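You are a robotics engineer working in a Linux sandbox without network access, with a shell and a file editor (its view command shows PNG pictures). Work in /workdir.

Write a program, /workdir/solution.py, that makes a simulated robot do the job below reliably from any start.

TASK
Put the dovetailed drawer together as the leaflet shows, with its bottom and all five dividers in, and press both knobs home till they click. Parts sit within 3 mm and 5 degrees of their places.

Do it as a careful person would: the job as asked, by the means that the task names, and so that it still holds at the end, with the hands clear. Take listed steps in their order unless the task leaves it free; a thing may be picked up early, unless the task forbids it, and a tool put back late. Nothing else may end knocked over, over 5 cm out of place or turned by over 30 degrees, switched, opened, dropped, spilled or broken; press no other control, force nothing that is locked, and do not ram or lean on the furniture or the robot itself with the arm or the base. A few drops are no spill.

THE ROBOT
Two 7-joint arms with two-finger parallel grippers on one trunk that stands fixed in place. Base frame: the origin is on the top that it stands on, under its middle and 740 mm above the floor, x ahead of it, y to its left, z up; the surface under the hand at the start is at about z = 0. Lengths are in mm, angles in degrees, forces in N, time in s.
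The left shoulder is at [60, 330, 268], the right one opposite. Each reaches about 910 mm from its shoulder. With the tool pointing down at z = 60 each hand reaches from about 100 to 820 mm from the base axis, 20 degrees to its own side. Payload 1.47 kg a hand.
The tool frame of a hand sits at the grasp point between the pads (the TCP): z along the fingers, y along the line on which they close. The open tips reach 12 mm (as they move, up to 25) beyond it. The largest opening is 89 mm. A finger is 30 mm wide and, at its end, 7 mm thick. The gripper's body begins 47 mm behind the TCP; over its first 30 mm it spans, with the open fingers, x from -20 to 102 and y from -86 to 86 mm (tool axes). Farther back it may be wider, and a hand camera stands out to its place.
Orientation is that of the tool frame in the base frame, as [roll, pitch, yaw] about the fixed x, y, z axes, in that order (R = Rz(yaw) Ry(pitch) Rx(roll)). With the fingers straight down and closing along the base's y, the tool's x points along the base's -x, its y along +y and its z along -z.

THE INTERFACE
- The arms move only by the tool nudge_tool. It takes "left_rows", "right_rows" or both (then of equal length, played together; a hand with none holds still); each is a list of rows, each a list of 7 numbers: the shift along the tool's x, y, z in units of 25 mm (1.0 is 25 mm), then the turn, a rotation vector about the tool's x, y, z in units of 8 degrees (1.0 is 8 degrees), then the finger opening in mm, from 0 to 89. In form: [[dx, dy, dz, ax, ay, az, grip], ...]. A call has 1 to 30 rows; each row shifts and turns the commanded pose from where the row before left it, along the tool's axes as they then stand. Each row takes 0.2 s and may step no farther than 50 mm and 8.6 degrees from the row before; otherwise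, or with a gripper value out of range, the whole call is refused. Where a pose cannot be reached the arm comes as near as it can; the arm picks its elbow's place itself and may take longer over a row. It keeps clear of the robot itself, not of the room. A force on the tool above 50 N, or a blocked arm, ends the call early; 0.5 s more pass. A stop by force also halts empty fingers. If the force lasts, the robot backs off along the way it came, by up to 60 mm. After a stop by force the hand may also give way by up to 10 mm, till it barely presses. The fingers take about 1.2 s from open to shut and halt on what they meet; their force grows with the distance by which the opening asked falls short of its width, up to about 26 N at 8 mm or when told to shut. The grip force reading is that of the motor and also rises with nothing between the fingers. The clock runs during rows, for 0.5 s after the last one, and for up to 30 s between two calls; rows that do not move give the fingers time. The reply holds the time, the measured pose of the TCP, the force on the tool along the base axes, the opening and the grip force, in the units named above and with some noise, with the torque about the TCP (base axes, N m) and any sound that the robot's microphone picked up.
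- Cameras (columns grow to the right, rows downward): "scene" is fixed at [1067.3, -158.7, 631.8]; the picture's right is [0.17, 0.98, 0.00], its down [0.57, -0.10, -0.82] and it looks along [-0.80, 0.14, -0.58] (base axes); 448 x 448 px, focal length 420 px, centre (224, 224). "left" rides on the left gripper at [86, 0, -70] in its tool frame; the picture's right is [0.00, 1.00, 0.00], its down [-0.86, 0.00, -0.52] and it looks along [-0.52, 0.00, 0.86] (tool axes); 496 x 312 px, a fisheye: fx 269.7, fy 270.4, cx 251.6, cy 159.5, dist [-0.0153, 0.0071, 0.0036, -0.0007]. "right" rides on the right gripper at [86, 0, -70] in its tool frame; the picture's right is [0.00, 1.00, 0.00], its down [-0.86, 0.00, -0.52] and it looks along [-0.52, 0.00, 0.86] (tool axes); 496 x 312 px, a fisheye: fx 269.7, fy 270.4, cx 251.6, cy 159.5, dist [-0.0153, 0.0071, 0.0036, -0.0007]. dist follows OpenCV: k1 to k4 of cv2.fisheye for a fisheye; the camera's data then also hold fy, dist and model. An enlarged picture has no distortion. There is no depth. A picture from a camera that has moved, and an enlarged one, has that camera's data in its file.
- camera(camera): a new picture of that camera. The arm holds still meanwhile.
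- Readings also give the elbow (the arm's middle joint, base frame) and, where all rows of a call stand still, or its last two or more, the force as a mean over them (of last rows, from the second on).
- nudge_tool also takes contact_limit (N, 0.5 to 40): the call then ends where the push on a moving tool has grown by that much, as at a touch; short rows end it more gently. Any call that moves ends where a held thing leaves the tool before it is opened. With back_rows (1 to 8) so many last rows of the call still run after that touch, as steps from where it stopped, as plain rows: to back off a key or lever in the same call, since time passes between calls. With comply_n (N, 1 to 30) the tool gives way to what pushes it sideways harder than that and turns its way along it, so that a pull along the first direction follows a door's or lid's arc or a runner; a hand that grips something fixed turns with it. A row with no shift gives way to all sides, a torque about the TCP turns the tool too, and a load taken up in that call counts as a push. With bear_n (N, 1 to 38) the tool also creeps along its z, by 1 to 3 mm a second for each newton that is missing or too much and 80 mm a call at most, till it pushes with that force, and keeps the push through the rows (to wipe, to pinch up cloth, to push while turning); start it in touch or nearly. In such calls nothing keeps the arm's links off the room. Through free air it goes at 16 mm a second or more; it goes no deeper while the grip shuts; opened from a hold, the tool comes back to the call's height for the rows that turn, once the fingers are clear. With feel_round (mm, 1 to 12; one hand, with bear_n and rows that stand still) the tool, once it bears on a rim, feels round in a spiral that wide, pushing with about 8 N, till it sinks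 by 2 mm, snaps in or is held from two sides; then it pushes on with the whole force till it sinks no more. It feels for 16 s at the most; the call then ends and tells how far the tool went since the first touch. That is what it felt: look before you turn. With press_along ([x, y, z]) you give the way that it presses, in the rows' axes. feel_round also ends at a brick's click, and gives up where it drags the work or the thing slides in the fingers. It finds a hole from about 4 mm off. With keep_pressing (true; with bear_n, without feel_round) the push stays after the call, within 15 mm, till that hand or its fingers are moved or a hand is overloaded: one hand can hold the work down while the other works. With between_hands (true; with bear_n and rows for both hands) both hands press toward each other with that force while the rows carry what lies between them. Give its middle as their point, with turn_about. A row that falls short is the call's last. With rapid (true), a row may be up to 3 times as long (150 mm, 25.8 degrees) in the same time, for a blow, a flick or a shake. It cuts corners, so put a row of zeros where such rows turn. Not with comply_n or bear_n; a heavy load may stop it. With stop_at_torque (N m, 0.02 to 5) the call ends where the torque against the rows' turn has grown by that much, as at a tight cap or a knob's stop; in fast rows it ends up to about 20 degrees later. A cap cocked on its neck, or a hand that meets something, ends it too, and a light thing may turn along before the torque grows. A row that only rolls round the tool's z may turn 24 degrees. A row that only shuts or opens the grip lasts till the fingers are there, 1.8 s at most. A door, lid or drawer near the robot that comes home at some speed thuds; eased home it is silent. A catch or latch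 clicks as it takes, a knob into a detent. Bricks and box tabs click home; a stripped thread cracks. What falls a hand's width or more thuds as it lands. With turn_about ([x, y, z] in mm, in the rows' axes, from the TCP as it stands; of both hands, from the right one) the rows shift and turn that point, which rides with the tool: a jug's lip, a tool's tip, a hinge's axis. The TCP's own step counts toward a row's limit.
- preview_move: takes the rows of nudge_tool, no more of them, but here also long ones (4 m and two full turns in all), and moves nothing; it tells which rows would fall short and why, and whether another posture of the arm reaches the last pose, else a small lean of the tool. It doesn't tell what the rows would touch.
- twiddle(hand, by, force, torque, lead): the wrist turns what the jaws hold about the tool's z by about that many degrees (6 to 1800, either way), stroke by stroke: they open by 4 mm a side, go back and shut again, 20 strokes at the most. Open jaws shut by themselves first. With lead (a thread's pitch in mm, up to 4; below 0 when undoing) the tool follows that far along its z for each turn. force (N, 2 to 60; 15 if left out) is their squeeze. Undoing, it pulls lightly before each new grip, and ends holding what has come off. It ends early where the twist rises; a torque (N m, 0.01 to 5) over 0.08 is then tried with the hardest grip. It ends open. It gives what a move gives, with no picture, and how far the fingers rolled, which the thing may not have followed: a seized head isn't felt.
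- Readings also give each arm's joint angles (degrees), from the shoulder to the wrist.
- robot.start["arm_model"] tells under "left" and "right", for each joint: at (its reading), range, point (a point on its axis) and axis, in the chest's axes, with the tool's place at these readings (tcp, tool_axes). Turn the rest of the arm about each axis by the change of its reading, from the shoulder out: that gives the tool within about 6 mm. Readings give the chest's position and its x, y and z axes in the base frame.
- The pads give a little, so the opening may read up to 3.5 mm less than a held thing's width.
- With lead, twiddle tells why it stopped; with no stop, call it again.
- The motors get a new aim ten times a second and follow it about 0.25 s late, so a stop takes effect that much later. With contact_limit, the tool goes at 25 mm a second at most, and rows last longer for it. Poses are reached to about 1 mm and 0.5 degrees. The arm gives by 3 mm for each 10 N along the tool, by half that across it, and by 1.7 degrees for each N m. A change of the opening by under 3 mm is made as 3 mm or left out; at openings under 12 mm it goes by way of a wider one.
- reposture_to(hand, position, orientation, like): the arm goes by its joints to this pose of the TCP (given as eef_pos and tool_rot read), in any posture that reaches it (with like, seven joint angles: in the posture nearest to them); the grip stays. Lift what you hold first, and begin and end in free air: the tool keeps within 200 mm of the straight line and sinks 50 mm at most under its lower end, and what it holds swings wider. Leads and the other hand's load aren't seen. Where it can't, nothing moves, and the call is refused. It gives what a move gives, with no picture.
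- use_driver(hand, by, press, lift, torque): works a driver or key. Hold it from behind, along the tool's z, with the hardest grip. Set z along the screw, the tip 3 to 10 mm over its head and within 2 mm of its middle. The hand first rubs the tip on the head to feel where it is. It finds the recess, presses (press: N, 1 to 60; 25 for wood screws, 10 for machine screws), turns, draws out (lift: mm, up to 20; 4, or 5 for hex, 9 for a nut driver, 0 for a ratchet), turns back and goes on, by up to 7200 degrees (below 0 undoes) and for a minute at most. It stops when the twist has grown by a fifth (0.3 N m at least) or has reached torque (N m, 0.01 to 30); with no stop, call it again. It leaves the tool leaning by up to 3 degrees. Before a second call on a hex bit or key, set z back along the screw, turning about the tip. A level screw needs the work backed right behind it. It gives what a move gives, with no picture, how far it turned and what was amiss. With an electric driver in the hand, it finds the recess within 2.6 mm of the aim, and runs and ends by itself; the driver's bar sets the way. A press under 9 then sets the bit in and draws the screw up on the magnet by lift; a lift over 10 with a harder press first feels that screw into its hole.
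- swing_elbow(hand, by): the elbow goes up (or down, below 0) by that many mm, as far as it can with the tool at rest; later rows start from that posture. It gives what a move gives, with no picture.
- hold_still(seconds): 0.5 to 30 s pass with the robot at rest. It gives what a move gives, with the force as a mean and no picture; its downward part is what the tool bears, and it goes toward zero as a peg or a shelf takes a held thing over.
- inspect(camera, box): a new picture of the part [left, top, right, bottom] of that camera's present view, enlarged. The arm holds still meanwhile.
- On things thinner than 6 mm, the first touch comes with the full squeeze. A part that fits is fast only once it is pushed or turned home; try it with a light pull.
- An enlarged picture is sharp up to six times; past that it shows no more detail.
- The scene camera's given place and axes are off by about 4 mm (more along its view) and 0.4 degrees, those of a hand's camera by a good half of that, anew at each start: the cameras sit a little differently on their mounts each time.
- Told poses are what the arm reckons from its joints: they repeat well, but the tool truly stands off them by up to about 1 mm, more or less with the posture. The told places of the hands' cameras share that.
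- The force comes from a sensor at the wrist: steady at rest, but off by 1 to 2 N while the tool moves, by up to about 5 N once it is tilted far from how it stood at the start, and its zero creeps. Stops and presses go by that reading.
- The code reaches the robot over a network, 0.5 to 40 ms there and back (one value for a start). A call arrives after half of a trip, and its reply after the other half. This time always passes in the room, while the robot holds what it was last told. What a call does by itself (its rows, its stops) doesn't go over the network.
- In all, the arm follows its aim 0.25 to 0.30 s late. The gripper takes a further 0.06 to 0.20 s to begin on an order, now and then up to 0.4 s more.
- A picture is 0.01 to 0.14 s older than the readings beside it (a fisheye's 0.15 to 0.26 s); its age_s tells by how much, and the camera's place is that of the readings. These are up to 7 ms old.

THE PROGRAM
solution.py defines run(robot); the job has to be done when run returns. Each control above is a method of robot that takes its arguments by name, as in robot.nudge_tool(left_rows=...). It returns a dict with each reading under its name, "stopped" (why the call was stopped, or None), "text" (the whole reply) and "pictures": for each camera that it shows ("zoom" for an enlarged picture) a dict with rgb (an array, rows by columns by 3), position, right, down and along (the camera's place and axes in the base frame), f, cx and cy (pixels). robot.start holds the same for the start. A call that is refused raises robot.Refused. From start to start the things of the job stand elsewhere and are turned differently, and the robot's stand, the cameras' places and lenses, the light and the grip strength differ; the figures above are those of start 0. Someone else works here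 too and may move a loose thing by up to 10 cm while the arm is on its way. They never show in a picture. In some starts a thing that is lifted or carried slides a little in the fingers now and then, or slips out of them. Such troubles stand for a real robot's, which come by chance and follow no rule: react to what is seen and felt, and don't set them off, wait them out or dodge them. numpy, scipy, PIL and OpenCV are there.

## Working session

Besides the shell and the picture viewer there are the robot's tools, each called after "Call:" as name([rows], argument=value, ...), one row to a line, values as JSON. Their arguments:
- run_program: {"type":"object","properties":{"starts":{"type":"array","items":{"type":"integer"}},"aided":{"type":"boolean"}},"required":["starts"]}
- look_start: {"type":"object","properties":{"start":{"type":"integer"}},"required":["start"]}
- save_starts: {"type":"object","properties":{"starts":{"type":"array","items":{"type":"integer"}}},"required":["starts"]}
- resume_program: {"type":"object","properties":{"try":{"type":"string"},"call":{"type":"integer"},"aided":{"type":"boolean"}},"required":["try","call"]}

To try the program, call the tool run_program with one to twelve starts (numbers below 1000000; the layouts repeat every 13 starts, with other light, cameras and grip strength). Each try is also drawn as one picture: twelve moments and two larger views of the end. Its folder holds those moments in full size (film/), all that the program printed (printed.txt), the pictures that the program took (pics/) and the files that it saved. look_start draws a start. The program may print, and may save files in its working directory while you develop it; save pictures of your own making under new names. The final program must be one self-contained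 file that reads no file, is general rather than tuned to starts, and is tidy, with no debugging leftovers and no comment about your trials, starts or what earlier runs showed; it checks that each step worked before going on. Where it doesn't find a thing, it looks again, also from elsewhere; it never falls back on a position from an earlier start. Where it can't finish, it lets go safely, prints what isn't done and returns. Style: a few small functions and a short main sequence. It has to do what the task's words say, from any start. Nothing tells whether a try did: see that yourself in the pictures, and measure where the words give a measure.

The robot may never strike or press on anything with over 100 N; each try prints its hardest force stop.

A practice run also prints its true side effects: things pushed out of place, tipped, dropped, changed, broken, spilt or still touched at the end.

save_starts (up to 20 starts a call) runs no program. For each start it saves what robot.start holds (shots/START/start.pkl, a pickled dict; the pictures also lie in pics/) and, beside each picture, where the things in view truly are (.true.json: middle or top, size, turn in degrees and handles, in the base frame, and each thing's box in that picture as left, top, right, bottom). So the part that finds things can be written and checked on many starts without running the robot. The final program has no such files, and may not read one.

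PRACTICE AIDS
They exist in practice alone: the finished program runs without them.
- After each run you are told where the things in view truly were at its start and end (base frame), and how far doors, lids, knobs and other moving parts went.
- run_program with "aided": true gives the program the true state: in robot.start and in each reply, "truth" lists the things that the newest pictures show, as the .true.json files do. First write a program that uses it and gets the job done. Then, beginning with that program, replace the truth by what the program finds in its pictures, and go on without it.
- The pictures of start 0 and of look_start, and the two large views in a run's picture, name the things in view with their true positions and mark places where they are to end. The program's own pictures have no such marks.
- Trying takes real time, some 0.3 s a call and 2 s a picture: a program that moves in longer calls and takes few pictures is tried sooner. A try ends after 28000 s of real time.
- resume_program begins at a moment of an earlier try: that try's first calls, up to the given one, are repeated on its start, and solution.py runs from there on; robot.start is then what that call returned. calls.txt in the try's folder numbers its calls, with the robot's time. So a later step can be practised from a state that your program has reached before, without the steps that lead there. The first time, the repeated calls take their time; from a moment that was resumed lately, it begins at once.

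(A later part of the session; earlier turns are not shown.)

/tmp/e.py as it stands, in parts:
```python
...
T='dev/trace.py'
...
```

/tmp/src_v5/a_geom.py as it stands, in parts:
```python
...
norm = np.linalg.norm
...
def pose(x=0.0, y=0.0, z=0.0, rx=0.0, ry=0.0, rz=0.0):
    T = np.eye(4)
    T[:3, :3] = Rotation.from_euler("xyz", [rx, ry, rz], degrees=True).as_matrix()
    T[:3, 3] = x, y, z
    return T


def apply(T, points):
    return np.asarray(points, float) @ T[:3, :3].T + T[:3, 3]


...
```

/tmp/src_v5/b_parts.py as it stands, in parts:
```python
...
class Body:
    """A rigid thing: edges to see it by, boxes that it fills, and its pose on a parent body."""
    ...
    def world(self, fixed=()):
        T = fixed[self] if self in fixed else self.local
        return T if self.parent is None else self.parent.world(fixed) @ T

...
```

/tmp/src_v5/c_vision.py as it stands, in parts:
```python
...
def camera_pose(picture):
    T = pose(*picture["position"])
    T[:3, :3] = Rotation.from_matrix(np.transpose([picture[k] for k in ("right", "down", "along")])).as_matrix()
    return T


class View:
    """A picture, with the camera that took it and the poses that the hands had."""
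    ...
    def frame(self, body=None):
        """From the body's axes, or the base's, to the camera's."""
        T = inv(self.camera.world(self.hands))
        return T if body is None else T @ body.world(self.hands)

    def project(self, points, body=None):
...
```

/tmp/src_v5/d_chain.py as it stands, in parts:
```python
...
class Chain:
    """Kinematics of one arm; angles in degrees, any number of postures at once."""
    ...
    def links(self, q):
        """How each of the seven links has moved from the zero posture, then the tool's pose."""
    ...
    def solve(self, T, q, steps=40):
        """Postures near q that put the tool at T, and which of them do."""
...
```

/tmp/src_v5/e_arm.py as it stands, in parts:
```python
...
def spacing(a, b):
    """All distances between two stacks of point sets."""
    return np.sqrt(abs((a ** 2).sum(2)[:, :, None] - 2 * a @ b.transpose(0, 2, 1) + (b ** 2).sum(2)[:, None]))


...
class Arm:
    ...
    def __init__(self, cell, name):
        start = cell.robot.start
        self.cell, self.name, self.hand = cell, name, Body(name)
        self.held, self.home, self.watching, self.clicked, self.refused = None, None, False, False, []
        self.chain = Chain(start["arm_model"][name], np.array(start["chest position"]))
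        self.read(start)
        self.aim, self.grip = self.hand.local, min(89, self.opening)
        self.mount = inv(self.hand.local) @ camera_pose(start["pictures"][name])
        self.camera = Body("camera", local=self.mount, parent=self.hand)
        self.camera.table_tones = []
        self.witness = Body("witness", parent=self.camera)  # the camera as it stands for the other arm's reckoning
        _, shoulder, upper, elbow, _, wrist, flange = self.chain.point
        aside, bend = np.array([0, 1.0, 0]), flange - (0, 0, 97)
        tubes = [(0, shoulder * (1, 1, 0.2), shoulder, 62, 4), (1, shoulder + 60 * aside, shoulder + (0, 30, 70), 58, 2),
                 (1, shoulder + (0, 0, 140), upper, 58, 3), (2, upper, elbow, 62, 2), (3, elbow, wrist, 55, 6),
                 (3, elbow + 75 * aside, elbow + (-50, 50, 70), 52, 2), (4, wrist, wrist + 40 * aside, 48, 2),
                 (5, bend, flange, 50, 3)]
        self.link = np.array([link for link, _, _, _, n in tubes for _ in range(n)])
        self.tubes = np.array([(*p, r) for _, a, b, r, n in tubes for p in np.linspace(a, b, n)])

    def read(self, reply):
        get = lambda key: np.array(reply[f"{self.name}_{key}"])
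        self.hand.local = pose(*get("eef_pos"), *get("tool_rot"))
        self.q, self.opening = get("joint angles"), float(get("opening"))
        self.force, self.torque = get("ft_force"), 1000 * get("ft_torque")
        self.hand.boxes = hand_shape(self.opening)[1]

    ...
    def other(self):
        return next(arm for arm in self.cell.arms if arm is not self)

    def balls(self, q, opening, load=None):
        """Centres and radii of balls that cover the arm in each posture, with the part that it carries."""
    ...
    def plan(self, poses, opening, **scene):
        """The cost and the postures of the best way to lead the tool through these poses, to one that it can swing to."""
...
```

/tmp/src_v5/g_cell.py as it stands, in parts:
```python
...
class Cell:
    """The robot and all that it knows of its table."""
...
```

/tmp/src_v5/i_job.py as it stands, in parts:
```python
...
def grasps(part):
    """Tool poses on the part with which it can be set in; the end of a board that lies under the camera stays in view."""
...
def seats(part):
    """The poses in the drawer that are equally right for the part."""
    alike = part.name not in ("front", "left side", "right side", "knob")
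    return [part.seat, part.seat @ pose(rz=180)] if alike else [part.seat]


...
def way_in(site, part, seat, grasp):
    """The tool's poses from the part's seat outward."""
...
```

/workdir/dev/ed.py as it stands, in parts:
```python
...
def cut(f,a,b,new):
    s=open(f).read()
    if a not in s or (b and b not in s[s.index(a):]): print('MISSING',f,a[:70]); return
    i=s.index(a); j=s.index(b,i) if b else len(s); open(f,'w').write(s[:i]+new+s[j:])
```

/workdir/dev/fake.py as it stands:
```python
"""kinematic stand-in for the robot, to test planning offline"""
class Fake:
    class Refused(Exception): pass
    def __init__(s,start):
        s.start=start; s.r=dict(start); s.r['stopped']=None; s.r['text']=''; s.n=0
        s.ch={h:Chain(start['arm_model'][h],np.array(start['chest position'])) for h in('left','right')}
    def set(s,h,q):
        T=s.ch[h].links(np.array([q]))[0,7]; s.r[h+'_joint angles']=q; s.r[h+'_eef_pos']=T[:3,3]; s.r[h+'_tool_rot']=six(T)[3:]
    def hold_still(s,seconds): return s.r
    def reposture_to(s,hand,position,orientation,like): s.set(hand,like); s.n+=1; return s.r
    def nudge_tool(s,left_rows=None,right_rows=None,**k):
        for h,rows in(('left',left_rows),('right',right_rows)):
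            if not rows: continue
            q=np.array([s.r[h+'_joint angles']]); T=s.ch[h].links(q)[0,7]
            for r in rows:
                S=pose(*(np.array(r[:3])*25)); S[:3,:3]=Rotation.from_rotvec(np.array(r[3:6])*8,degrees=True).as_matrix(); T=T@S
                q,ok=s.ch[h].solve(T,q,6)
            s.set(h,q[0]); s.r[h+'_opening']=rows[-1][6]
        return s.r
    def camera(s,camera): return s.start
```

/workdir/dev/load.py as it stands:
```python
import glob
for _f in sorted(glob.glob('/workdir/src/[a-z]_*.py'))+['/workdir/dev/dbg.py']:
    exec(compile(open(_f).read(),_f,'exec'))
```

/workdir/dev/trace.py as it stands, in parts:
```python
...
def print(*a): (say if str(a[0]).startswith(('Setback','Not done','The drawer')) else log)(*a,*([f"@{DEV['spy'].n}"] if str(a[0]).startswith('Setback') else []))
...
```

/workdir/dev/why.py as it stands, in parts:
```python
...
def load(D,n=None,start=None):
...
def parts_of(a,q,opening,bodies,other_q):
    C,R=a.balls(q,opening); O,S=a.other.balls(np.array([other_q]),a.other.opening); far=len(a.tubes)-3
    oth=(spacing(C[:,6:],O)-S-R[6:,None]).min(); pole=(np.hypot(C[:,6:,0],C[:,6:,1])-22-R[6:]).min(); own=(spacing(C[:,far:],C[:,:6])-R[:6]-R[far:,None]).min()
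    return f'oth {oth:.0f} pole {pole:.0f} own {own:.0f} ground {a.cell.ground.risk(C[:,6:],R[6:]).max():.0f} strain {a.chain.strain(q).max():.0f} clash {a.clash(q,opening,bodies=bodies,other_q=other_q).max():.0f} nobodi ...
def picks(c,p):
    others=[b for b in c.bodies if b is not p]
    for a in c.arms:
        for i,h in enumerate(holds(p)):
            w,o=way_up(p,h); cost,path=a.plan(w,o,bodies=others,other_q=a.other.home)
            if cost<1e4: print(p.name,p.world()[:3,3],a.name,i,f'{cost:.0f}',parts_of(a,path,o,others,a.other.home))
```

```bash
cd /workdir; cat > /tmp/c.py <<'E'
exec(open('/workdir/dev/why.py').read())
from PIL import Image
st,S=pickle.load(open('/workdir/runs/032_start47/sil.pkl','rb')); c=Cell(Fake(st)); A=c.arms[1]
I=np.array([p['rgb'] for q,p in S]).astype(np.float32); print(I.shape)
bg=np.percentile(I,25,axis=0)
M=np.array([ndimage.binary_closing(cv2.GaussianBlur((im-bg).mean(2),(0,0),1)>14,iterations=2)|(im.min(2)>175) for im in I])
row=np.hstack([np.hstack([I[k],np.dstack([M[k]*255]*3)]) for k in (5,30)])
pickle.dump(M,open('/tmp/M.pkl','wb'))
Image.fromarray(row.astype(np.uint8)).save('/workdir/pics/m.png')
E
python3 /tmp/c.py
```

```text
(63, 448, 448, 3)
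```

View /workdir/pics/m.png

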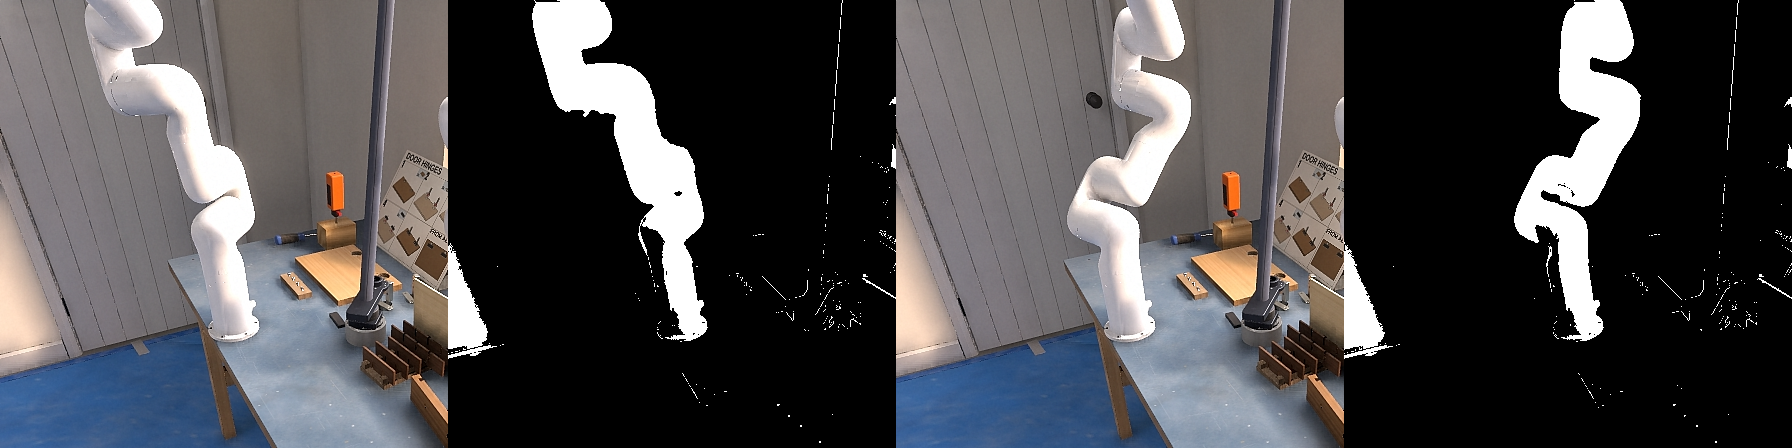

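```bash
cd /workdir; cat > /tmp/c.py <<'E'
exec(open('/workdir/dev/why.py').read())
from PIL import Image
st,S=pickle.load(open('/workdir/runs/032_start47/sil.pkl','rb')); c=Cell(Fake(st)); A=c.arms[1]
M=pickle.load(open('/tmp/M.pkl','rb'))
data=[(A.chain,q,p,m|(p['rgb'].min(2)>150),np.zeros(3)) for (q,p),m in zip(S,M)]
extra={'left':[],'right':[]}
for f in glob.glob('/workdir/runs/02[3-9]*/start.pkl')+glob.glob('/workdir/shots/*/start.pkl'):
    s=pickle.load(open(f,'rb')); p=s['pictures']['scene']; rgb=p['rgb'].astype(float)
    w=rgb/np.percentile(rgb.reshape(-1,3),97,axis=0); m=(w.min(2)>0.62)
    for n in extra:
        ch=Chain(s['arm_model'][n],np.array(s['chest position'])); extra[n].append((ch,np.array(s[n+'_joint angles']),p,m,ch.point[0]-A.chain.point[0]))
G=np.stack(np.meshgrid(np.arange(-140,260,6),np.arange(-330-180,-330+180,6),np.arange(150,1060,6),indexing='ij'),-1).astype(float)
def carve(data,link,z0,z1,thr):
    sel=(G[0,0,:,2]>=z0)&(G[0,0,:,2]<z1); P=G[:,:,sel].reshape(-1,3); hit=np.zeros(len(P)); n=np.zeros(len(P))
    for ch,q,p,m,off in data:
        v=View.__new__(View); v.picture=p; v.camera=Body('c',local=camera_pose(p)); v.hands={}
        px=np.rint(v.project(apply(ch.links(q[None])[0,link],P+off))).astype(int); ok=((px>=0)&(px<448)).all(1)
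        n+=ok; hit[ok]+=m[px[ok,1],px[ok,0]]
    out=np.zeros(G.shape[:3]); out[:,:,sel]=((hit/np.maximum(n,1)>thr)&(n>8)).reshape(G.shape[0],G.shape[1],-1); return out>0
R=[(0,150,330),(1,200,470),(2,430,640),(3,490,760),(4,700,970),(5,850,1020)]
def draw(data,thr):
    cols=[(200,200,200),(255,80,80),(80,255,80),(80,80,255),(255,255,0),(255,0,255)]; ims=[]
    V=[carve(data,*r,thr) for r in R]
    for ax in (1,0):
        im=np.zeros((G.shape[2]*4,G.shape[1-ax]*4,3),np.uint8)
        for v,col in zip(V,cols):
            m=cv2.resize(v.any(ax).T[::-1].astype(np.uint8),None,fx=4,fy=4,interpolation=cv2.INTER_NEAREST)
            cv2.drawContours(im,cv2.findContours(m,cv2.RETR_EXTERNAL,cv2.CHAIN_APPROX_NONE)[0],-1,col,1)
        for b in A.tubes:
            u=(b[0]+143)/1.5 if ax else (b[1]+513)/1.5; cv2.circle(im,(int(u),int((1059-b[2])/1.5)),int(b[3]/1.5),(70,70,70),1)
        for pnt in A.chain.point:
            u=(pnt[0]+143)/1.5 if ax else (pnt[1]+513)/1.5; cv2.circle(im,(int(u),int((1059-pnt[2])/1.5)),2,(0,255,255),-1)
        ims.append(im)
    return V,np.hstack(ims)
V,a=draw(data,0.93); V2,b=draw(extra['left'],0.8); V3,d=draw(extra['right'],0.8)
pickle.dump((G,V,V2,V3),open('/tmp/V.pkl','wb'))
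Image.fromarray(np.hstack([a,b,d])).save('/workdir/pics/m.png')
E
python3 /tmp/c.py
```

```text
(no output)
```

View /workdir/pics/m.png

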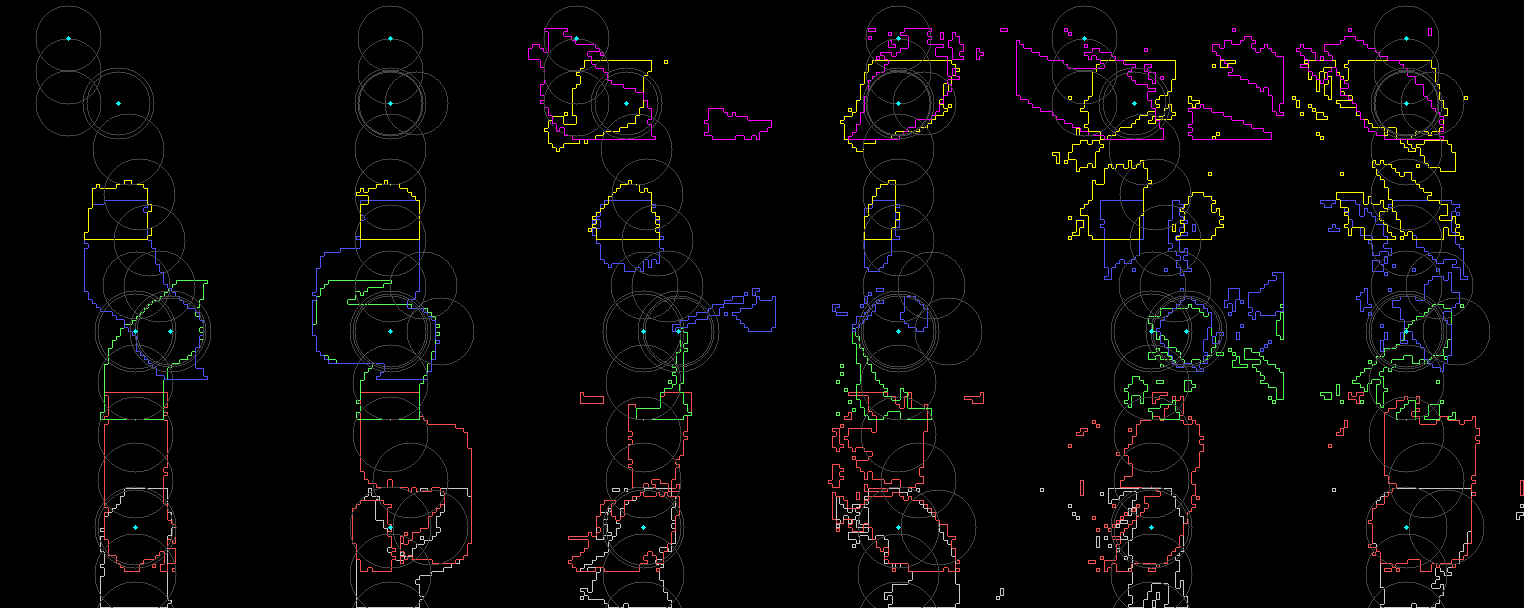

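```bash
cd /workdir; cat dev/ed.py; cat > /tmp/e.py <<'E'
exec(open('/workdir/dev/ed.py').read())
cut('src/e_arm.py','        aside, bend = np.array','        self.link = np.array','''        inward, bend = np.array([0, -np.sign(shoulder[1]), 0]), flange - (0, 0, 97)
        neck, forearm = shoulder + (0, 0, 110), wrist - (0, 0, 262)
        tubes = [(0, shoulder * (1, 1, 0.2), shoulder, 58, 4), (1, shoulder + 73 * inward, neck + 73 * inward, 54, 3),
                 (1, neck, upper - (0, 0, 60), 52, 3), (2, elbow + 20 * inward, elbow - 62 * inward, 55, 2),
                 (3, (elbow + forearm) / 2 - 64 * inward, forearm - 64 * inward, 53, 2), (3, forearm, wrist - (0, 0, 70), 50, 4),
                 (4, wrist - (0, 0, 60) - 45 * inward, wrist - 50 * inward, 48, 2), (5, wrist, bend, 48, 2), (5, bend + (0, 0, 50), flange, 48, 2)]
''')
E
python3 /tmp/e.py; cat > /tmp/b.py <<'E'
exec(open('/workdir/dev/why.py').read())
from PIL import Image
ims=[]
for s in map(int,sys.argv[1:]):
    st=pickle.load(open(f'/workdir/runs/029_start{s}/start.pkl','rb')); c=Cell(Fake(st)); p=st['pictures']['scene']
    v=View(p,Body('c',local=camera_pose(p)),{}); im=cv2.resize(p['rgb'],None,fx=2,fy=2,interpolation=cv2.INTER_CUBIC)
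    for a in c.arms:
        C,R=a.balls(a.q[None],a.opening)
        for i,(x,r) in enumerate(zip(C[0,:len(a.tubes)],R)):
            d=apply(v.frame(),x)[2]
            if d>80: cv2.circle(im,((v.project([x])[0]+0.5)*2).astype(int).tolist(),int(2*p['f']*r/d),(255,0,0) if a.link[i]==4 else (0,200,0),1)
    ims.append(im[:560])
Image.fromarray(np.vstack([np.hstack(ims[:2]),np.hstack(ims[2:])])).save('/workdir/pics/m.png')
E
python3 /tmp/b.py 47 49 51 54
```

```text
"""editing helpers that warn instead of stopping"""
def sub(f,a,b):
    s=open(f).read()
    if a not in s: print('MISSING',f,a[:70]); return
    open(f,'w').write(s.replace(a,b,1))
def cut(f,a,b,new):
    s=open(f).read()
    if a not in s or (b and b not in s[s.index(a):]): print('MISSING',f,a[:70]); return
    i=s.index(a); j=s.index(b,i) if b else len(s); open(f,'w').write(s[:i]+new+s[j:])
```

View /workdir/pics/m.png

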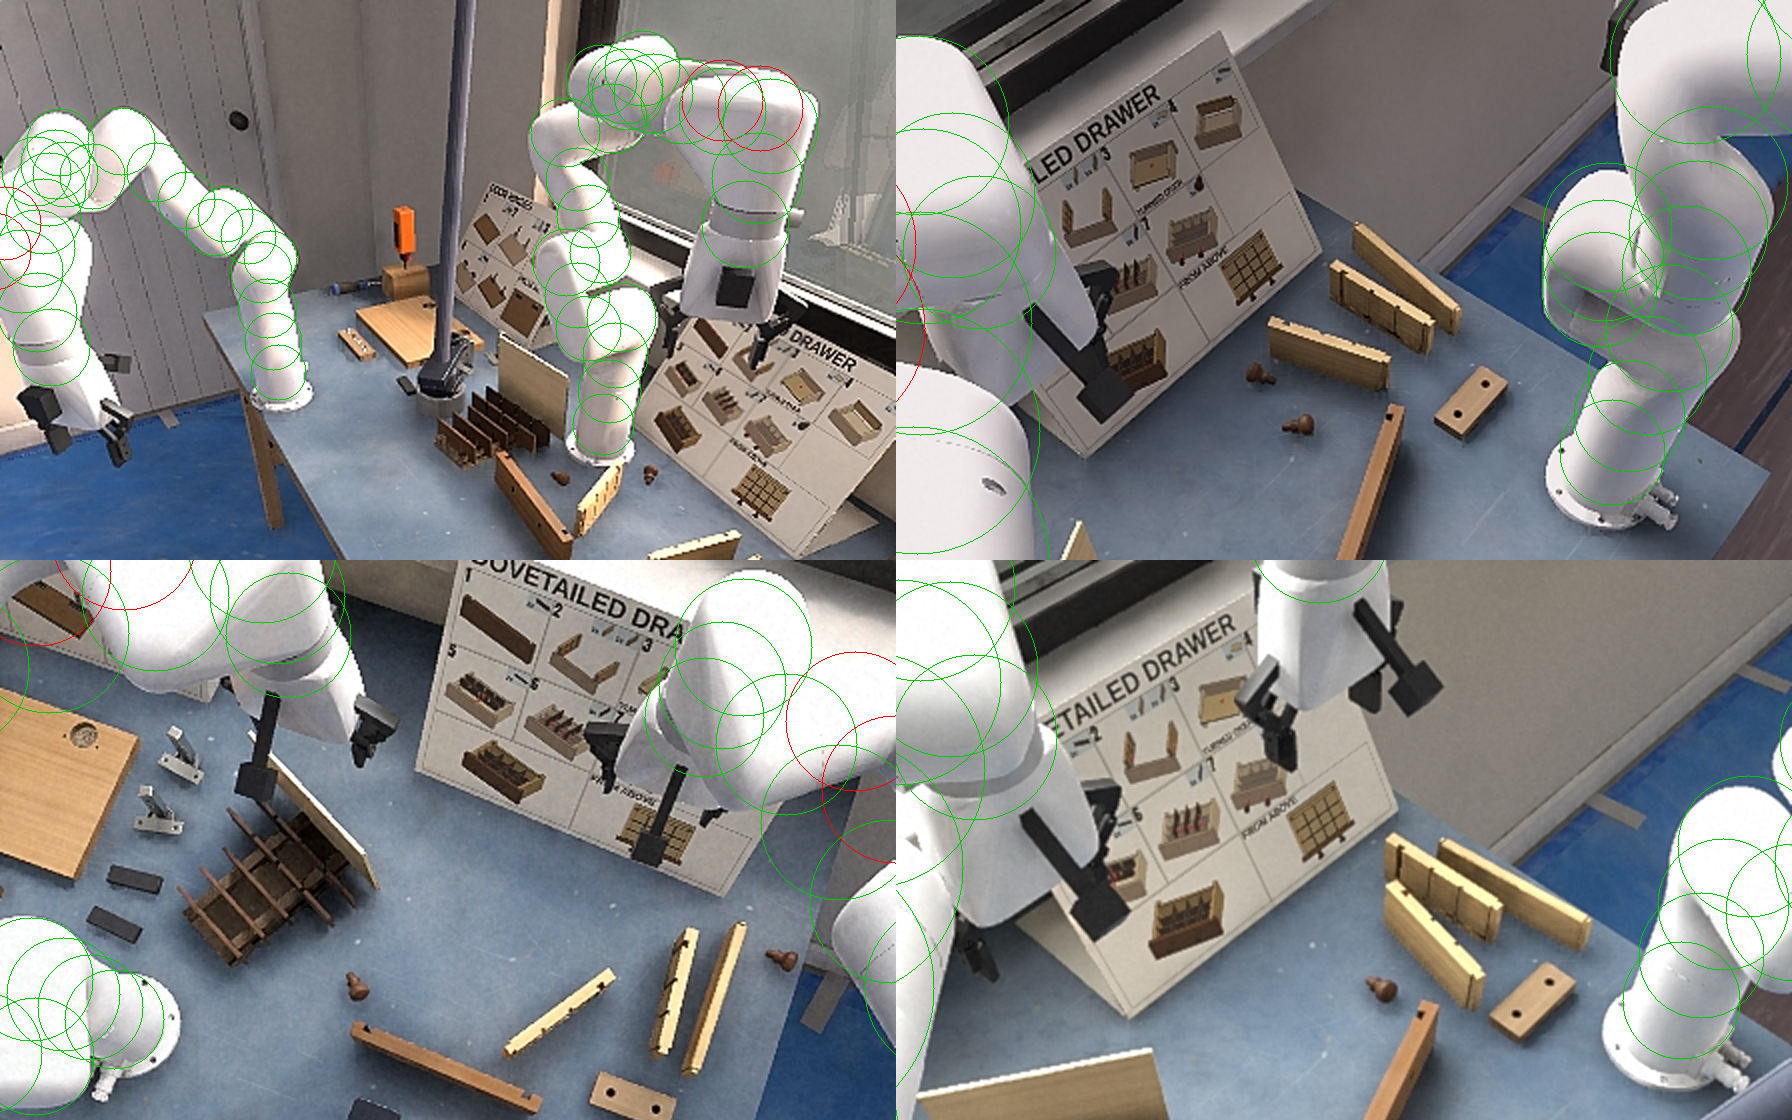

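```bash
cd /workdir; cat > /tmp/e.py <<'E'
exec(open('/workdir/dev/ed.py').read())
cut('src/e_arm.py','        tubes = [(0, shoulder','        self.link = np.array','''        tubes = [(0, shoulder * (1, 1, 0.2), shoulder - (0, 0, 70), 56, 3), (0, shoulder - 18 * inward, shoulder, 56, 1),
                 (1, shoulder + 73 * inward, neck + 73 * inward, 54, 3), (1, neck, upper - (0, 0, 60), 52, 3),
                 (2, elbow + 20 * inward, elbow - 62 * inward, 55, 2),
                 (3, (elbow + forearm) / 2 - 64 * inward, forearm - 64 * inward, 53, 2), (3, forearm, wrist - (0, 0, 90), 50, 4),
                 (4, wrist - (0, 0, 70) - 45 * inward, wrist - 55 * inward, 47, 2),
                 (5, wrist + 15 * inward, bend - (0, 0, 10), 48, 2), (5, bend + (0, 0, 45), flange, 48, 2)]
''')
E
python3 /tmp/e.py; cat > /tmp/a.py <<'E'
exec(open('/workdir/dev/why.py').read())
c,k=load('/workdir/runs/029_start52',338); L,A=c.arms; A.q=np.array([68,9,4,104,-1,67,-130.]); A.opening=23; L.opening=0
for ql,x in (([-48,-49,20,114,16,112,152],(177,166,224)),([-3,-45,1,110,1,110,150],(144,166,214)),([-20,-20,10,120,0,100,150],(161,166,219))):
    q=A.chain.solve(pose(*x,rz=-157)@pose(rx=180),A.q[None])[0]
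    C,R=A.balls(q,23); O,S=L.balls(np.array([ql],float),0); D=(spacing(C,O)-S-R[:,None])[0]; i,j=np.unravel_index(np.argmin(D),D.shape); print(D[i,j].round(),i,j)
E
python3 /tmp/a.py; grep -h REFUSED runs/029*/log.txt | sed -E 's/^[0-9]+ [0-9]+s //; s/\[.*//' | sort | uniq -c; for f in runs/029*/log.txt; do echo -n "$(grep -c REFUSED $f)/$(grep -c ' repos ' $f) "; done; echo; grep -h "out of reach" runs/029*/log.txt | sed -E 's/.*\(row [0-9]+: ([^;]*);.*/\1/' | sort | uniq -c
```

```text
11.0 55 4
6.0 55 4
5.0 55 4
     35 REFUSED reposture_to it found no way there; nothing moved 
4/153 6/608 7/254 1/355 0/326 2/251 4/301 0/279 0/291 0/217 9/308 2/259 
     12 the arm would meet the other arm
      1 the arm would meet the robot's body
```

```bash
cd /workdir; cat > /tmp/a.py <<'E'
exec(open('/workdir/dev/why.py').read())
import re
for s in range(45,57):
    D=f'/workdir/runs/029_start{s}'; c=Cell(Fake(pickle.load(open(D+'/start.pkl','rb')))); last={}
    for l in open(D+'/log.txt'):
        m=re.match(r'(\d+) \d+s +(nudge|repos) (\w) .*? pos \[(.*?)\] rot \[(.*?)\].* o (\S+)',l)
        if m: last[m[3]]=(np.array(m[4].split(),float),np.array(m[5].split(),float),float(m[6]))
        if 'REFUSED' in l:
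            like,cur=[np.array(x.split(),float) for x in re.findall(r'\[(.*?)\]',l)]
            a=min(c.arms,key=lambda a:norm(a.chain.links(cur[None])[0,7][:3,3]-last.get(a.name[0],(np.zeros(3),))[0]))
            q=np.linspace(cur,like,9); C,R=a.balls(q,last[a.name[0]][2]); link=np.r_[a.link,[7]*(len(R)-len(a.link))]
            own=(spacing(C[:,link>=4],C[:,link<=1])-R[link<=1]-R[link>=4,None]).min((1,2)); pole=(np.hypot(C[...,0],C[...,1])-22-R).min(1)
            P=a.chain.links(q)[:,7,:3,3]; o=last.get(a.other.name[0]); d=norm(C[:,link>=3]-o[0],axis=2).min() if o else 0
            print(s,l.split()[0],a.name[0],'own',own[[0,-1]],own.min().round(),'pole',pole[[0,-1]],pole.min().round(),'q6',q[[0,-1],5],'q4',q[[0,-1],3],'sink',(min(P[0,2],P[-1,2])-P[:,2].min()).round(),'low',(C[:,link>=2,2]-R[link>=2]).min().round(),'othTCP',round(d))
E
python3 /tmp/a.py
```

```text
45 374 l own [238. 184.] 184.0 pole [180. 183.] 180.0 q6 [ -9. -31.] q4 [130. 144.] sink 0.0 low 417.0 othTCP 631
45 379 l own [208. 167.] 167.0 pole [162. 174.] 162.0 q6 [ -5. -29.] q4 [141. 149.] sink 0.0 low 349.0 othTCP 705
45 389 l own [220. 173.] 173.0 pole [151. 167.] 151.0 q6 [  6. -24.] q4 [140. 149.] sink 0.0 low 340.0 othTCP 792
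45 590 l own [153. 152.] 151.0 pole [231. 196.] 196.0 q6 [-29.  -6.] q4 [142. 141.] sink 0.0 low 303.0 othTCP 463
46 193 r own [64. 10.] 10.0 pole [123. 103.] 30.0 q6 [63. 43.] q4 [163. 180.] sink 0.0 low 2.0 othTCP 724
46 1041 r own [49. 14.] 14.0 pole [121.  70.] 70.0 q6 [39. 38.] q4 [167. 178.] sink 0.0 low 12.0 othTCP 718
46 1061 l own [249. 261.] 249.0 pole [246.  30.] 20.0 q6 [-19.  -0.] q4 [16. 42.] sink 0.0 low 474.0 othTCP 739
46 1122 l own [256. 260.] 256.0 pole [194.  96.] 90.0 q6 [68. 73.] q4 [33. 60.] sink 0.0 low 429.0 othTCP 722
46 1125 l own [256. 254.] 254.0 pole [ 81. 149.] 29.0 q6 [57. 69.] q4 [54. 61.] sink 0.0 low 329.0 othTCP 749
46 1131 l own [255. 254.] 254.0 pole [99. 87.] 76.0 q6 [105.  97.] q4 [54. 64.] sink 0.0 low 424.0 othTCP 664
47 164 l own [210. 207.] 204.0 pole [197. 194.] 194.0 q6 [-24.  17.] q4 [120. 122.] sink 0.0 low 282.0 othTCP 721
47 164 l own [210. 211.] 210.0 pole [197. 187.] 187.0 q6 [-24.   2.] q4 [120. 118.] sink 0.0 low 282.0 othTCP 766
47 352 r own [229. 153.] 153.0 pole [183. 183.] 183.0 q6 [-10. -41.] q4 [134. 139.] sink 0.0 low 243.0 othTCP 593
47 357 r own [241. 214.] 214.0 pole [180. 181.] 180.0 q6 [ 15. -13.] q4 [126. 132.] sink 0.0 low 340.0 othTCP 739
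47 366 r own [248. 219.] 219.0 pole [181. 182.] 181.0 q6 [  7. -17.] q4 [120. 130.] sink 0.0 low 358.0 othTCP 704
47 366 r own [248. 242.] 242.0 pole [181. 186.] 180.0 q6 [  7. -14.] q4 [120. 129.] sink 0.0 low 372.0 othTCP 710
47 578 l own [154. 162.] 153.0 pole [134. 212.] 134.0 q6 [-26.  15.] q4 [140. 140.] sink 0.0 low 274.0 othTCP 500
48 260 r own [ 48. -24.] -24.0 pole [114. 165.] 114.0 q6 [57. 50.] q4 [168. 181.] sink 0.0 low 127.0 othTCP 111
50 1234 r own [157.  16.] 16.0 pole [190.  47.] 47.0 q6 [54. 44.] q4 [150. 176.] sink 0.0 low 50.0 othTCP 680
50 1235 r own [19.  4.] 4.0 pole [57. 48.] 38.0 q6 [52. 67.] q4 [176. 174.] sink 0.0 low 116.0 othTCP 721
51 322 l own [197.  82.] 82.0 pole [197. 257.] 197.0 q6 [ 95. 134.] q4 [118. 149.] sink 0.0 low 187.0 othTCP 119
51 350 r own [260. 270.] 260.0 pole [149. 170.] 149.0 q6 [105.  99.] q4 [21. 63.] sink 0.0 low 212.0 othTCP 412
51 350 r own [260. 272.] 260.0 pole [149. 166.] 149.0 q6 [105. 106.] q4 [21. 44.] sink 0.0 low 212.0 othTCP 470
51 355 r own [258. 258.] 258.0 pole [152. 151.] 143.0 q6 [118. 111.] q4 [66. 78.] sink 0.0 low 291.0 othTCP 891
55 325 r own [113.  -8.] -8.0 pole [122.  66.] 61.0 q6 [68. 74.] q4 [158. 179.] sink 14.0 low 149.0 othTCP 84
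55 330 r own [62. 89.] 62.0 pole [68. 63.] 62.0 q6 [156. 174.] q4 [123. 116.] sink 0.0 low 414.0 othTCP 320
55 852 l own [174. 217.] 174.0 pole [197. 168.] 168.0 q6 [-24.  20.] q4 [134. 118.] sink 0.0 low 353.0 othTCP 356
55 866 r own [189. 197.] 189.0 pole [166. 190.] 166.0 q6 [110. 120.] q4 [121. 124.] sink 0.0 low 447.0 othTCP 382
55 947 l own [207. 235.] 207.0 pole [183. 166.] 166.0 q6 [-23.  17.] q4 [129. 129.] sink 0.0 low 344.0 othTCP 408
55 961 r own [32.  5.] 5.0 pole [126. 127.] 114.0 q6 [43. 42.] q4 [175. 177.] sink 1.0 low 32.0 othTCP 174
55 964 r own [36. 15.] 15.0 pole [125. 114.] 114.0 q6 [81. 72.] q4 [172. 171.] sink 0.0 low 134.0 othTCP 212
55 1156 l own [134. 239.] 134.0 pole [249.  72.] 72.0 q6 [-40.  27.] q4 [154. 124.] sink 0.0 low 332.0 othTCP 542
55 1506 l own [217. 182.] 182.0 pole [191. 100.] 100.0 q6 [133. 156.] q4 [88. 87.] sink 0.0 low 274.0 othTCP 789
56 1346 r own [ 87. 174.] 87.0 pole [189. 162.] 162.0 q6 [  3. -30.] q4 [169. 150.] sink 0.0 low 285.0 othTCP 623
56 1351 r own [197. 142.] 142.0 pole [183. 187.] 183.0 q6 [  1. -20.] q4 [140. 144.] sink 0.0 low 214.0 othTCP 651
```

```bash
cd /workdir; grep -E "Setback" runs/029_start55/printed.txt; python3 dev/fl.py 029_start55 925 1022 m | grep -v "n1 pos\|n2 pos" | cut -c1-135
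```

```text
Setback: no arm can bring the short divider to its place. @1020
Setback: the short divider does not go in. @1297
Setback: the short divider does not go in. @1497
Setback: the short divider does not go in. @1698
925 nudge l n5 pos [401.7 -69.3 228.2] rot [-180 -0.7 -74.9] F [0.1 -0.3 0.2] o 22.7 
926 repos l n0 pos [424.7 -3 735.2] rot [-89.5 -27.1 -106.9] F [-1.6 -0.3 -0.9] o 22.7 
927 repos l n0 pos [349.3 -45.1 746.6] rot [-75.4 2.7 -121.7] F [-1.9 -1 -0.2] o 22.7 
928 repos l n0 pos [307 -39.8 639.5] rot [-90 31.4 -133.8] F [-2.1 -1.3 -0.2] o 22.7 
929 repos l n0 pos [219.1 258.2 189.2] rot [-179.9 -0.2 -122.6] F [-0.1 -0.2 0.3] o 22.7 
933 F121/3v sd .95
934 nudge l n4 pos [219.3 258 95] rot [179.9 0.2 -123.1] F [-0.1 -0.2 0.8] o 22.7 
938 F122/3v sd .99
940 nudge l n10 lim5 pos [219.8 258.3 57.8] rot [179.9 0.2 -123.1] F [0.2 -0.4 0.5] o 22.7 
944 nudge l n5 pos [219.5 258 83] rot [-180 0.2 -123.1] F [-0.2 -0.2 0.4] o 4.8 
945 nudge l n4 pos [218.8 258.7 188.3] rot [180 0 -123.2] F [-0.1 -0.2 0.7] o 4.8 
946 repos l n0 pos [336.1 64.4 259.5] rot [-144.2 -14.9 -124.5] F [-0.3 -0.6 0.3] o 4.8 
947 repos l n0 pos [421.3 -58.6 398.2] rot [-119.9 -33.6 -120.7] F [-1.1 -0.5 -0.4] o 4.8 
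947 REFUSED reposture_to it found no way there; nothing moved [33 -13.3 17.8 129 -38.5 16.7 8.9] [0.7 -17.6 26.9 128.7 -91.1 -23.1 36.9
948 repos l n0 pos [556.9 68.2 455.7] rot [-119 -49.4 -82] F [-0.8 -0.5 -0.6] o 4.8 
949 repos l n0 pos [604.5 241.4 477.1] rot [-141.3 -61.7 -25.8] F [-1 0 -0.5] o 4.8 
950 repos l n0 pos [563.5 392.4 458.2] rot [-175.5 -55.7 39] F [-0.9 0.5 -0.2] o 4.8 
951 repos l n0 pos [472.3 468.6 417.2] rot [176.6 -37 77.4] F [-0.2 0.3 -0.1] o 4.8 
952 repos l n0 pos [384.1 404.9 327.8] rot [-175.6 -9.1 84.1] F [-0.2 -0.1 0.4] o 4.8 
953 repos l n0 pos [430.6 301.9 302.9] rot [-175.8 -4.2 43.4] F [0 0.1 0.3] o 4.8 
954 repos l n0 pos [439.8 178.4 270.4] rot [-177.7 -1 3.3] F [-0.3 -0.4 0.4] o 4.8 
955 repos l n0 pos [403.8 52.1 232.1] rot [-179.1 0.1 -36.4] F [0.1 -0.1 0.2] o 4.8 
956 repos l n0 pos [323.1 -61.1 188] rot [-179.8 0.3 -75.4] F [0.3 -0.2 0.7] o 4.8 
958 F123/1v fro .99[1.5 0.8 -1]-0.5 ls .95[0.3 -2 -1]-0.5 rs .97[-0.2 -1.2 -1]0.0 bac .65[1.7 0.2 -1.1]-0.5 bot .95[2.1 1 -0.4]-0.5/180
959 nudge l n13 lim7 pos [325 -58.4 123.4] rot [-179.8 -0.1 -74.9] F [0.1 0 0.7] o 4.8 
961 repos r n0 pos [251.2 -451.1 61.4] rot [167.4 4.8 158.7] F [-0.4 0 -1.7] o 0.0 
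961 REFUSED reposture_to it found no way there; nothing moved [-15.8 -43.8 54.9 176.9 29.3 41.8 130.1] [-61.5 -32.7 26 175 42.3 42.8 12
962 repos r n0 pos [323.1 -388.1 109.7] rot [174.7 6.9 -167.2] F [-0.8 -0.1 -1.5] o 0.0 
963 repos r n0 pos [360.7 -291 164] rot [-175.9 5.6 -133.7] F [-0.6 0 -1.2] o 0.0 
964 repos r n0 pos [186.7 -412.8 161.2] rot [-162.4 -36 -146.7] F [-0.3 -0.1 -1.3] o 0.0 
964 REFUSED reposture_to it found no way there; nothing moved [-5.3 -53.4 63.8 171.4 -16.5 72.2 144] [-21.7 -62.4 39.8 172.4 -1.6 80.6 
968 F124/3v fro .98[1.6 1 -0.8]-0.5 ls .95[0.4 -2.2 -0.9]-0.5 rs .97[0 -1.3 -0.9]0.1 bac .76[1.7 0.3 -0.9]-0.5 bot .93[2.1 0.9 -0.2]-0.
976 F125/3v fro .98[1.4 0.8 -0.8]-0.4 ls .95[0.2 -1.9 -0.9]-0.5 rs .98[-0.1 -1 -0.9]0.1 bac .77[1.4 0.2 -0.9]-0.4 bot .86[1.9 0.9 -0.4]
979 nudge l n3 pos [326.1 -58.6 112.1] rot [179.9 -0.1 -74.7] F [0.2 -0.1 0.5] o 4.8 
1003 nudge l n30 lim5 pos [324.7 -59.2 77.7] rot [179.8 -0.2 -74.6] F [-0.1 0 1.2] o 4.8 @ 24 (left hand): TOUCH
1007 F126/3v fro .81[2.1 1 -1.2]-0.2 ls .88[1.2 -1.5 -1.2]-0.2 rs .96[0.5 -1.3 -1.2]0.4 bac .81[1.7 1.3 -1.2]-0.2 bot .59[2.2 1.2 -0.3]
1007 LEFT short divider [21 20.4] 2.0
1008 nudge l n16 pos [325.1 -58.9 73.7] rot [179.8 -0.2 -74.6] F [0 0.1 0.6] o 4.8 
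1008 FEEL 20.7 16.6 [0 0.1 0.6]
1009 nudge l n21 lim5 pos [325.1 -59.3 58.2] rot [179.8 0.2 -74.6] F [0.6 -0.1 1.6] o 4.8 @ 17 (left hand): TOUCH
1013 F127/3v fro .74[3 0.9 -1.3]-0.2 ls .76[1 -2.2 -1.3]0.0 rs .92[0.3 -2.1 -1.3]0.5 bac .76[2.6 1.2 -1.3]-0.2 bot .51[3.1 1.3 -0.4]-0.
1013 LEFT short divider [0.9 0.8] 1.3
1015 nudge l n6 pos [324.4 -59.5 117] rot [179.8 -0.2 -74.6] F [0.3 0.1 0.9] o 16.8 
1019 F128/3v fro .86[2.6 0.7 -1.2]-0.2 ls .83[0.9 -1.7 -1.2]0.1 rs .97[0.2 -1.7 -1.2]0.4 bac .75[2.3 1 -1.2]-0.2 bot .73[2.7 1.2 -0.5]-
1019 PROUD short divider [-0.4 -0.4] 2.0
1020 nudge l n3 pos [323.9 -58.5 188.1] rot [179.9 -0.3 -74.6] F [0.1 -0.2 0.9] o 16.8 
1020 >> drop_in short divider
1020 Setback: no arm can bring the short divider to its place @1020
1020 >> stand_clear
1021 nudge r n7 pos [217.1 -356.5 237.9] rot [-162.4 -36.2 -146.6] F [-0.7 0 -2.1] o 0.0 
1022 repos r n0 pos [297.4 -410.3 323.3] rot [-164.9 -12.3 -176.1] F [-0.8 0.3 -1.9] o 0.0 
```

```bash
cd /workdir; cat > /tmp/a.py <<'E'
exec(open('/workdir/dev/why.py').read())
c,k=load('/workdir/runs/029_start55',1020)
print([(d.name,d.parent.name,d.world()[:3,3]) for d in k.dividers],[a.home for a in c.arms])
p=k.dividers[-1] if k.dividers[3].parent is k.drawer else k.dividers[3]
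picks(c,p)
bodies=[b for b in c.bodies if b is not p]
for a in c.arms:
  for g in grasps(p):
    for seat in seats(p):
        cost,path=a.plan(way_in(k.drawer.world(),p,seat,g),11,bodies=bodies,other_q=a.other.home); print(a.name,cost, path is not None and parts_of(a,path,11,bodies,a.other.home))
E
python3 /tmp/a.py; grep -E "LOCATE|>> " runs/029_start55/log.txt | awk '$1>1020' | cut -c1-150 | head -24
```

```text
[('long divider', 'drawer', array([274., -52.,  11.])), ('long divider', 'drawer', array([285., -90.,  11.])), ('short divider', 'drawer', array([280., -71.,  11.])), ('short divider', 'drawer', array([324., -58.,  11.])), ('short divider', 'rack', array([189., 277.,  12.]))] [array([-123.,  -43.,   30.,  118.,   20.,  101.,  154.]), array([-98., -43.,  30., 118.,  20., 101., 154.])]
short divider [189. 277.  12.] right 0 1592 oth -63 pole 154 own 417 ground 0 strain 0 clash 3294 nobodies 3294 q [ 42.  53.  51.  86. -45.  62.  45.]
short divider [189. 277.  12.] right 1 1594 oth -63 pole 158 own 383 ground 0 strain 1 clash 3297 nobodies 3297 q [  36.   62.   63.   85.  -57.   70. -130.]
left 1.7500873477899854 oth 45 pole 17 own 213 ground 0 strain 2 clash 66 nobodies 66 q [-50. -28. 117. 131.  38.  42. 145.]
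left 0.0036213936090179677 oth 45 pole 113 own 314 ground 0 strain 0 clash 13 nobodies 13 q [ 62.  12.   5. 133.  -2.  35.  -7.]
left 0.0036213936090179677 oth 45 pole 113 own 314 ground 0 strain 0 clash 13 nobodies 13 q [ 62.  12.   5. 133.  -2.  35.  -7.]
left 1.7500873477899854 oth 45 pole 17 own 213 ground 0 strain 2 clash 66 nobodies 66 q [-50. -28. 117. 131.  38.  42. 145.]
right 0.02161364082182638 oth 192 pole 156 own 189 ground 0 strain 0 clash 0 nobodies 0 q [ 57. -12.  -2. 162.  -1.  29. -49.]
right 0.02355792115454436 oth 192 pole 152 own 174 ground 0 strain 0 clash 0 nobodies 0 q [ 51. -12.   4. 162.   2.  29. 129.]
right 0.02355792115454436 oth 192 pole 152 own 174 ground 0 strain 0 clash 0 nobodies 0 q [ 51. -12.   4. 162.   2.  29. 129.]
right 0.02161364082182637 oth 192 pole 156 own 189 ground 0 strain 0 clash 0 nobodies 0 q [ 57. -12.  -2. 162.  -1.  29. -49.]
1027 1310s >> take_stock
1104 1455s LOCATE drawer [264.4 -13.7] 0.82 ['d 0.82 484', 'd 0.81 474', 'd 0.24 -264', 'd 0.82 482']
1110 1461s LOCATE rack [231.5 -10.6] 0.91 ['r 0.91 25', 'r 0.86 20', 'r 0.86 20']
1120 1506s LOCATE knob [ 467.  -398.7] 0.92 ['k 0.92 117', 'k 0.92 116', 'k 0.92 116', 'k 0.92 116', 'k 0.92 116']
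1127 1515s LOCATE knob [  91.9 -156.5] 0.94 ['k 0.94 121', 'k 0.94 120', 'k 0.93 119', 'k 0.94 121']
1127 1515s >> drop_in short divider
1127 1515s >> pick right short divider
1297 1674s >> stand_clear
1309 1698s >> drop_in short divider
1497 1853s >> stand_clear
1511 1882s >> drop_in short divider
```

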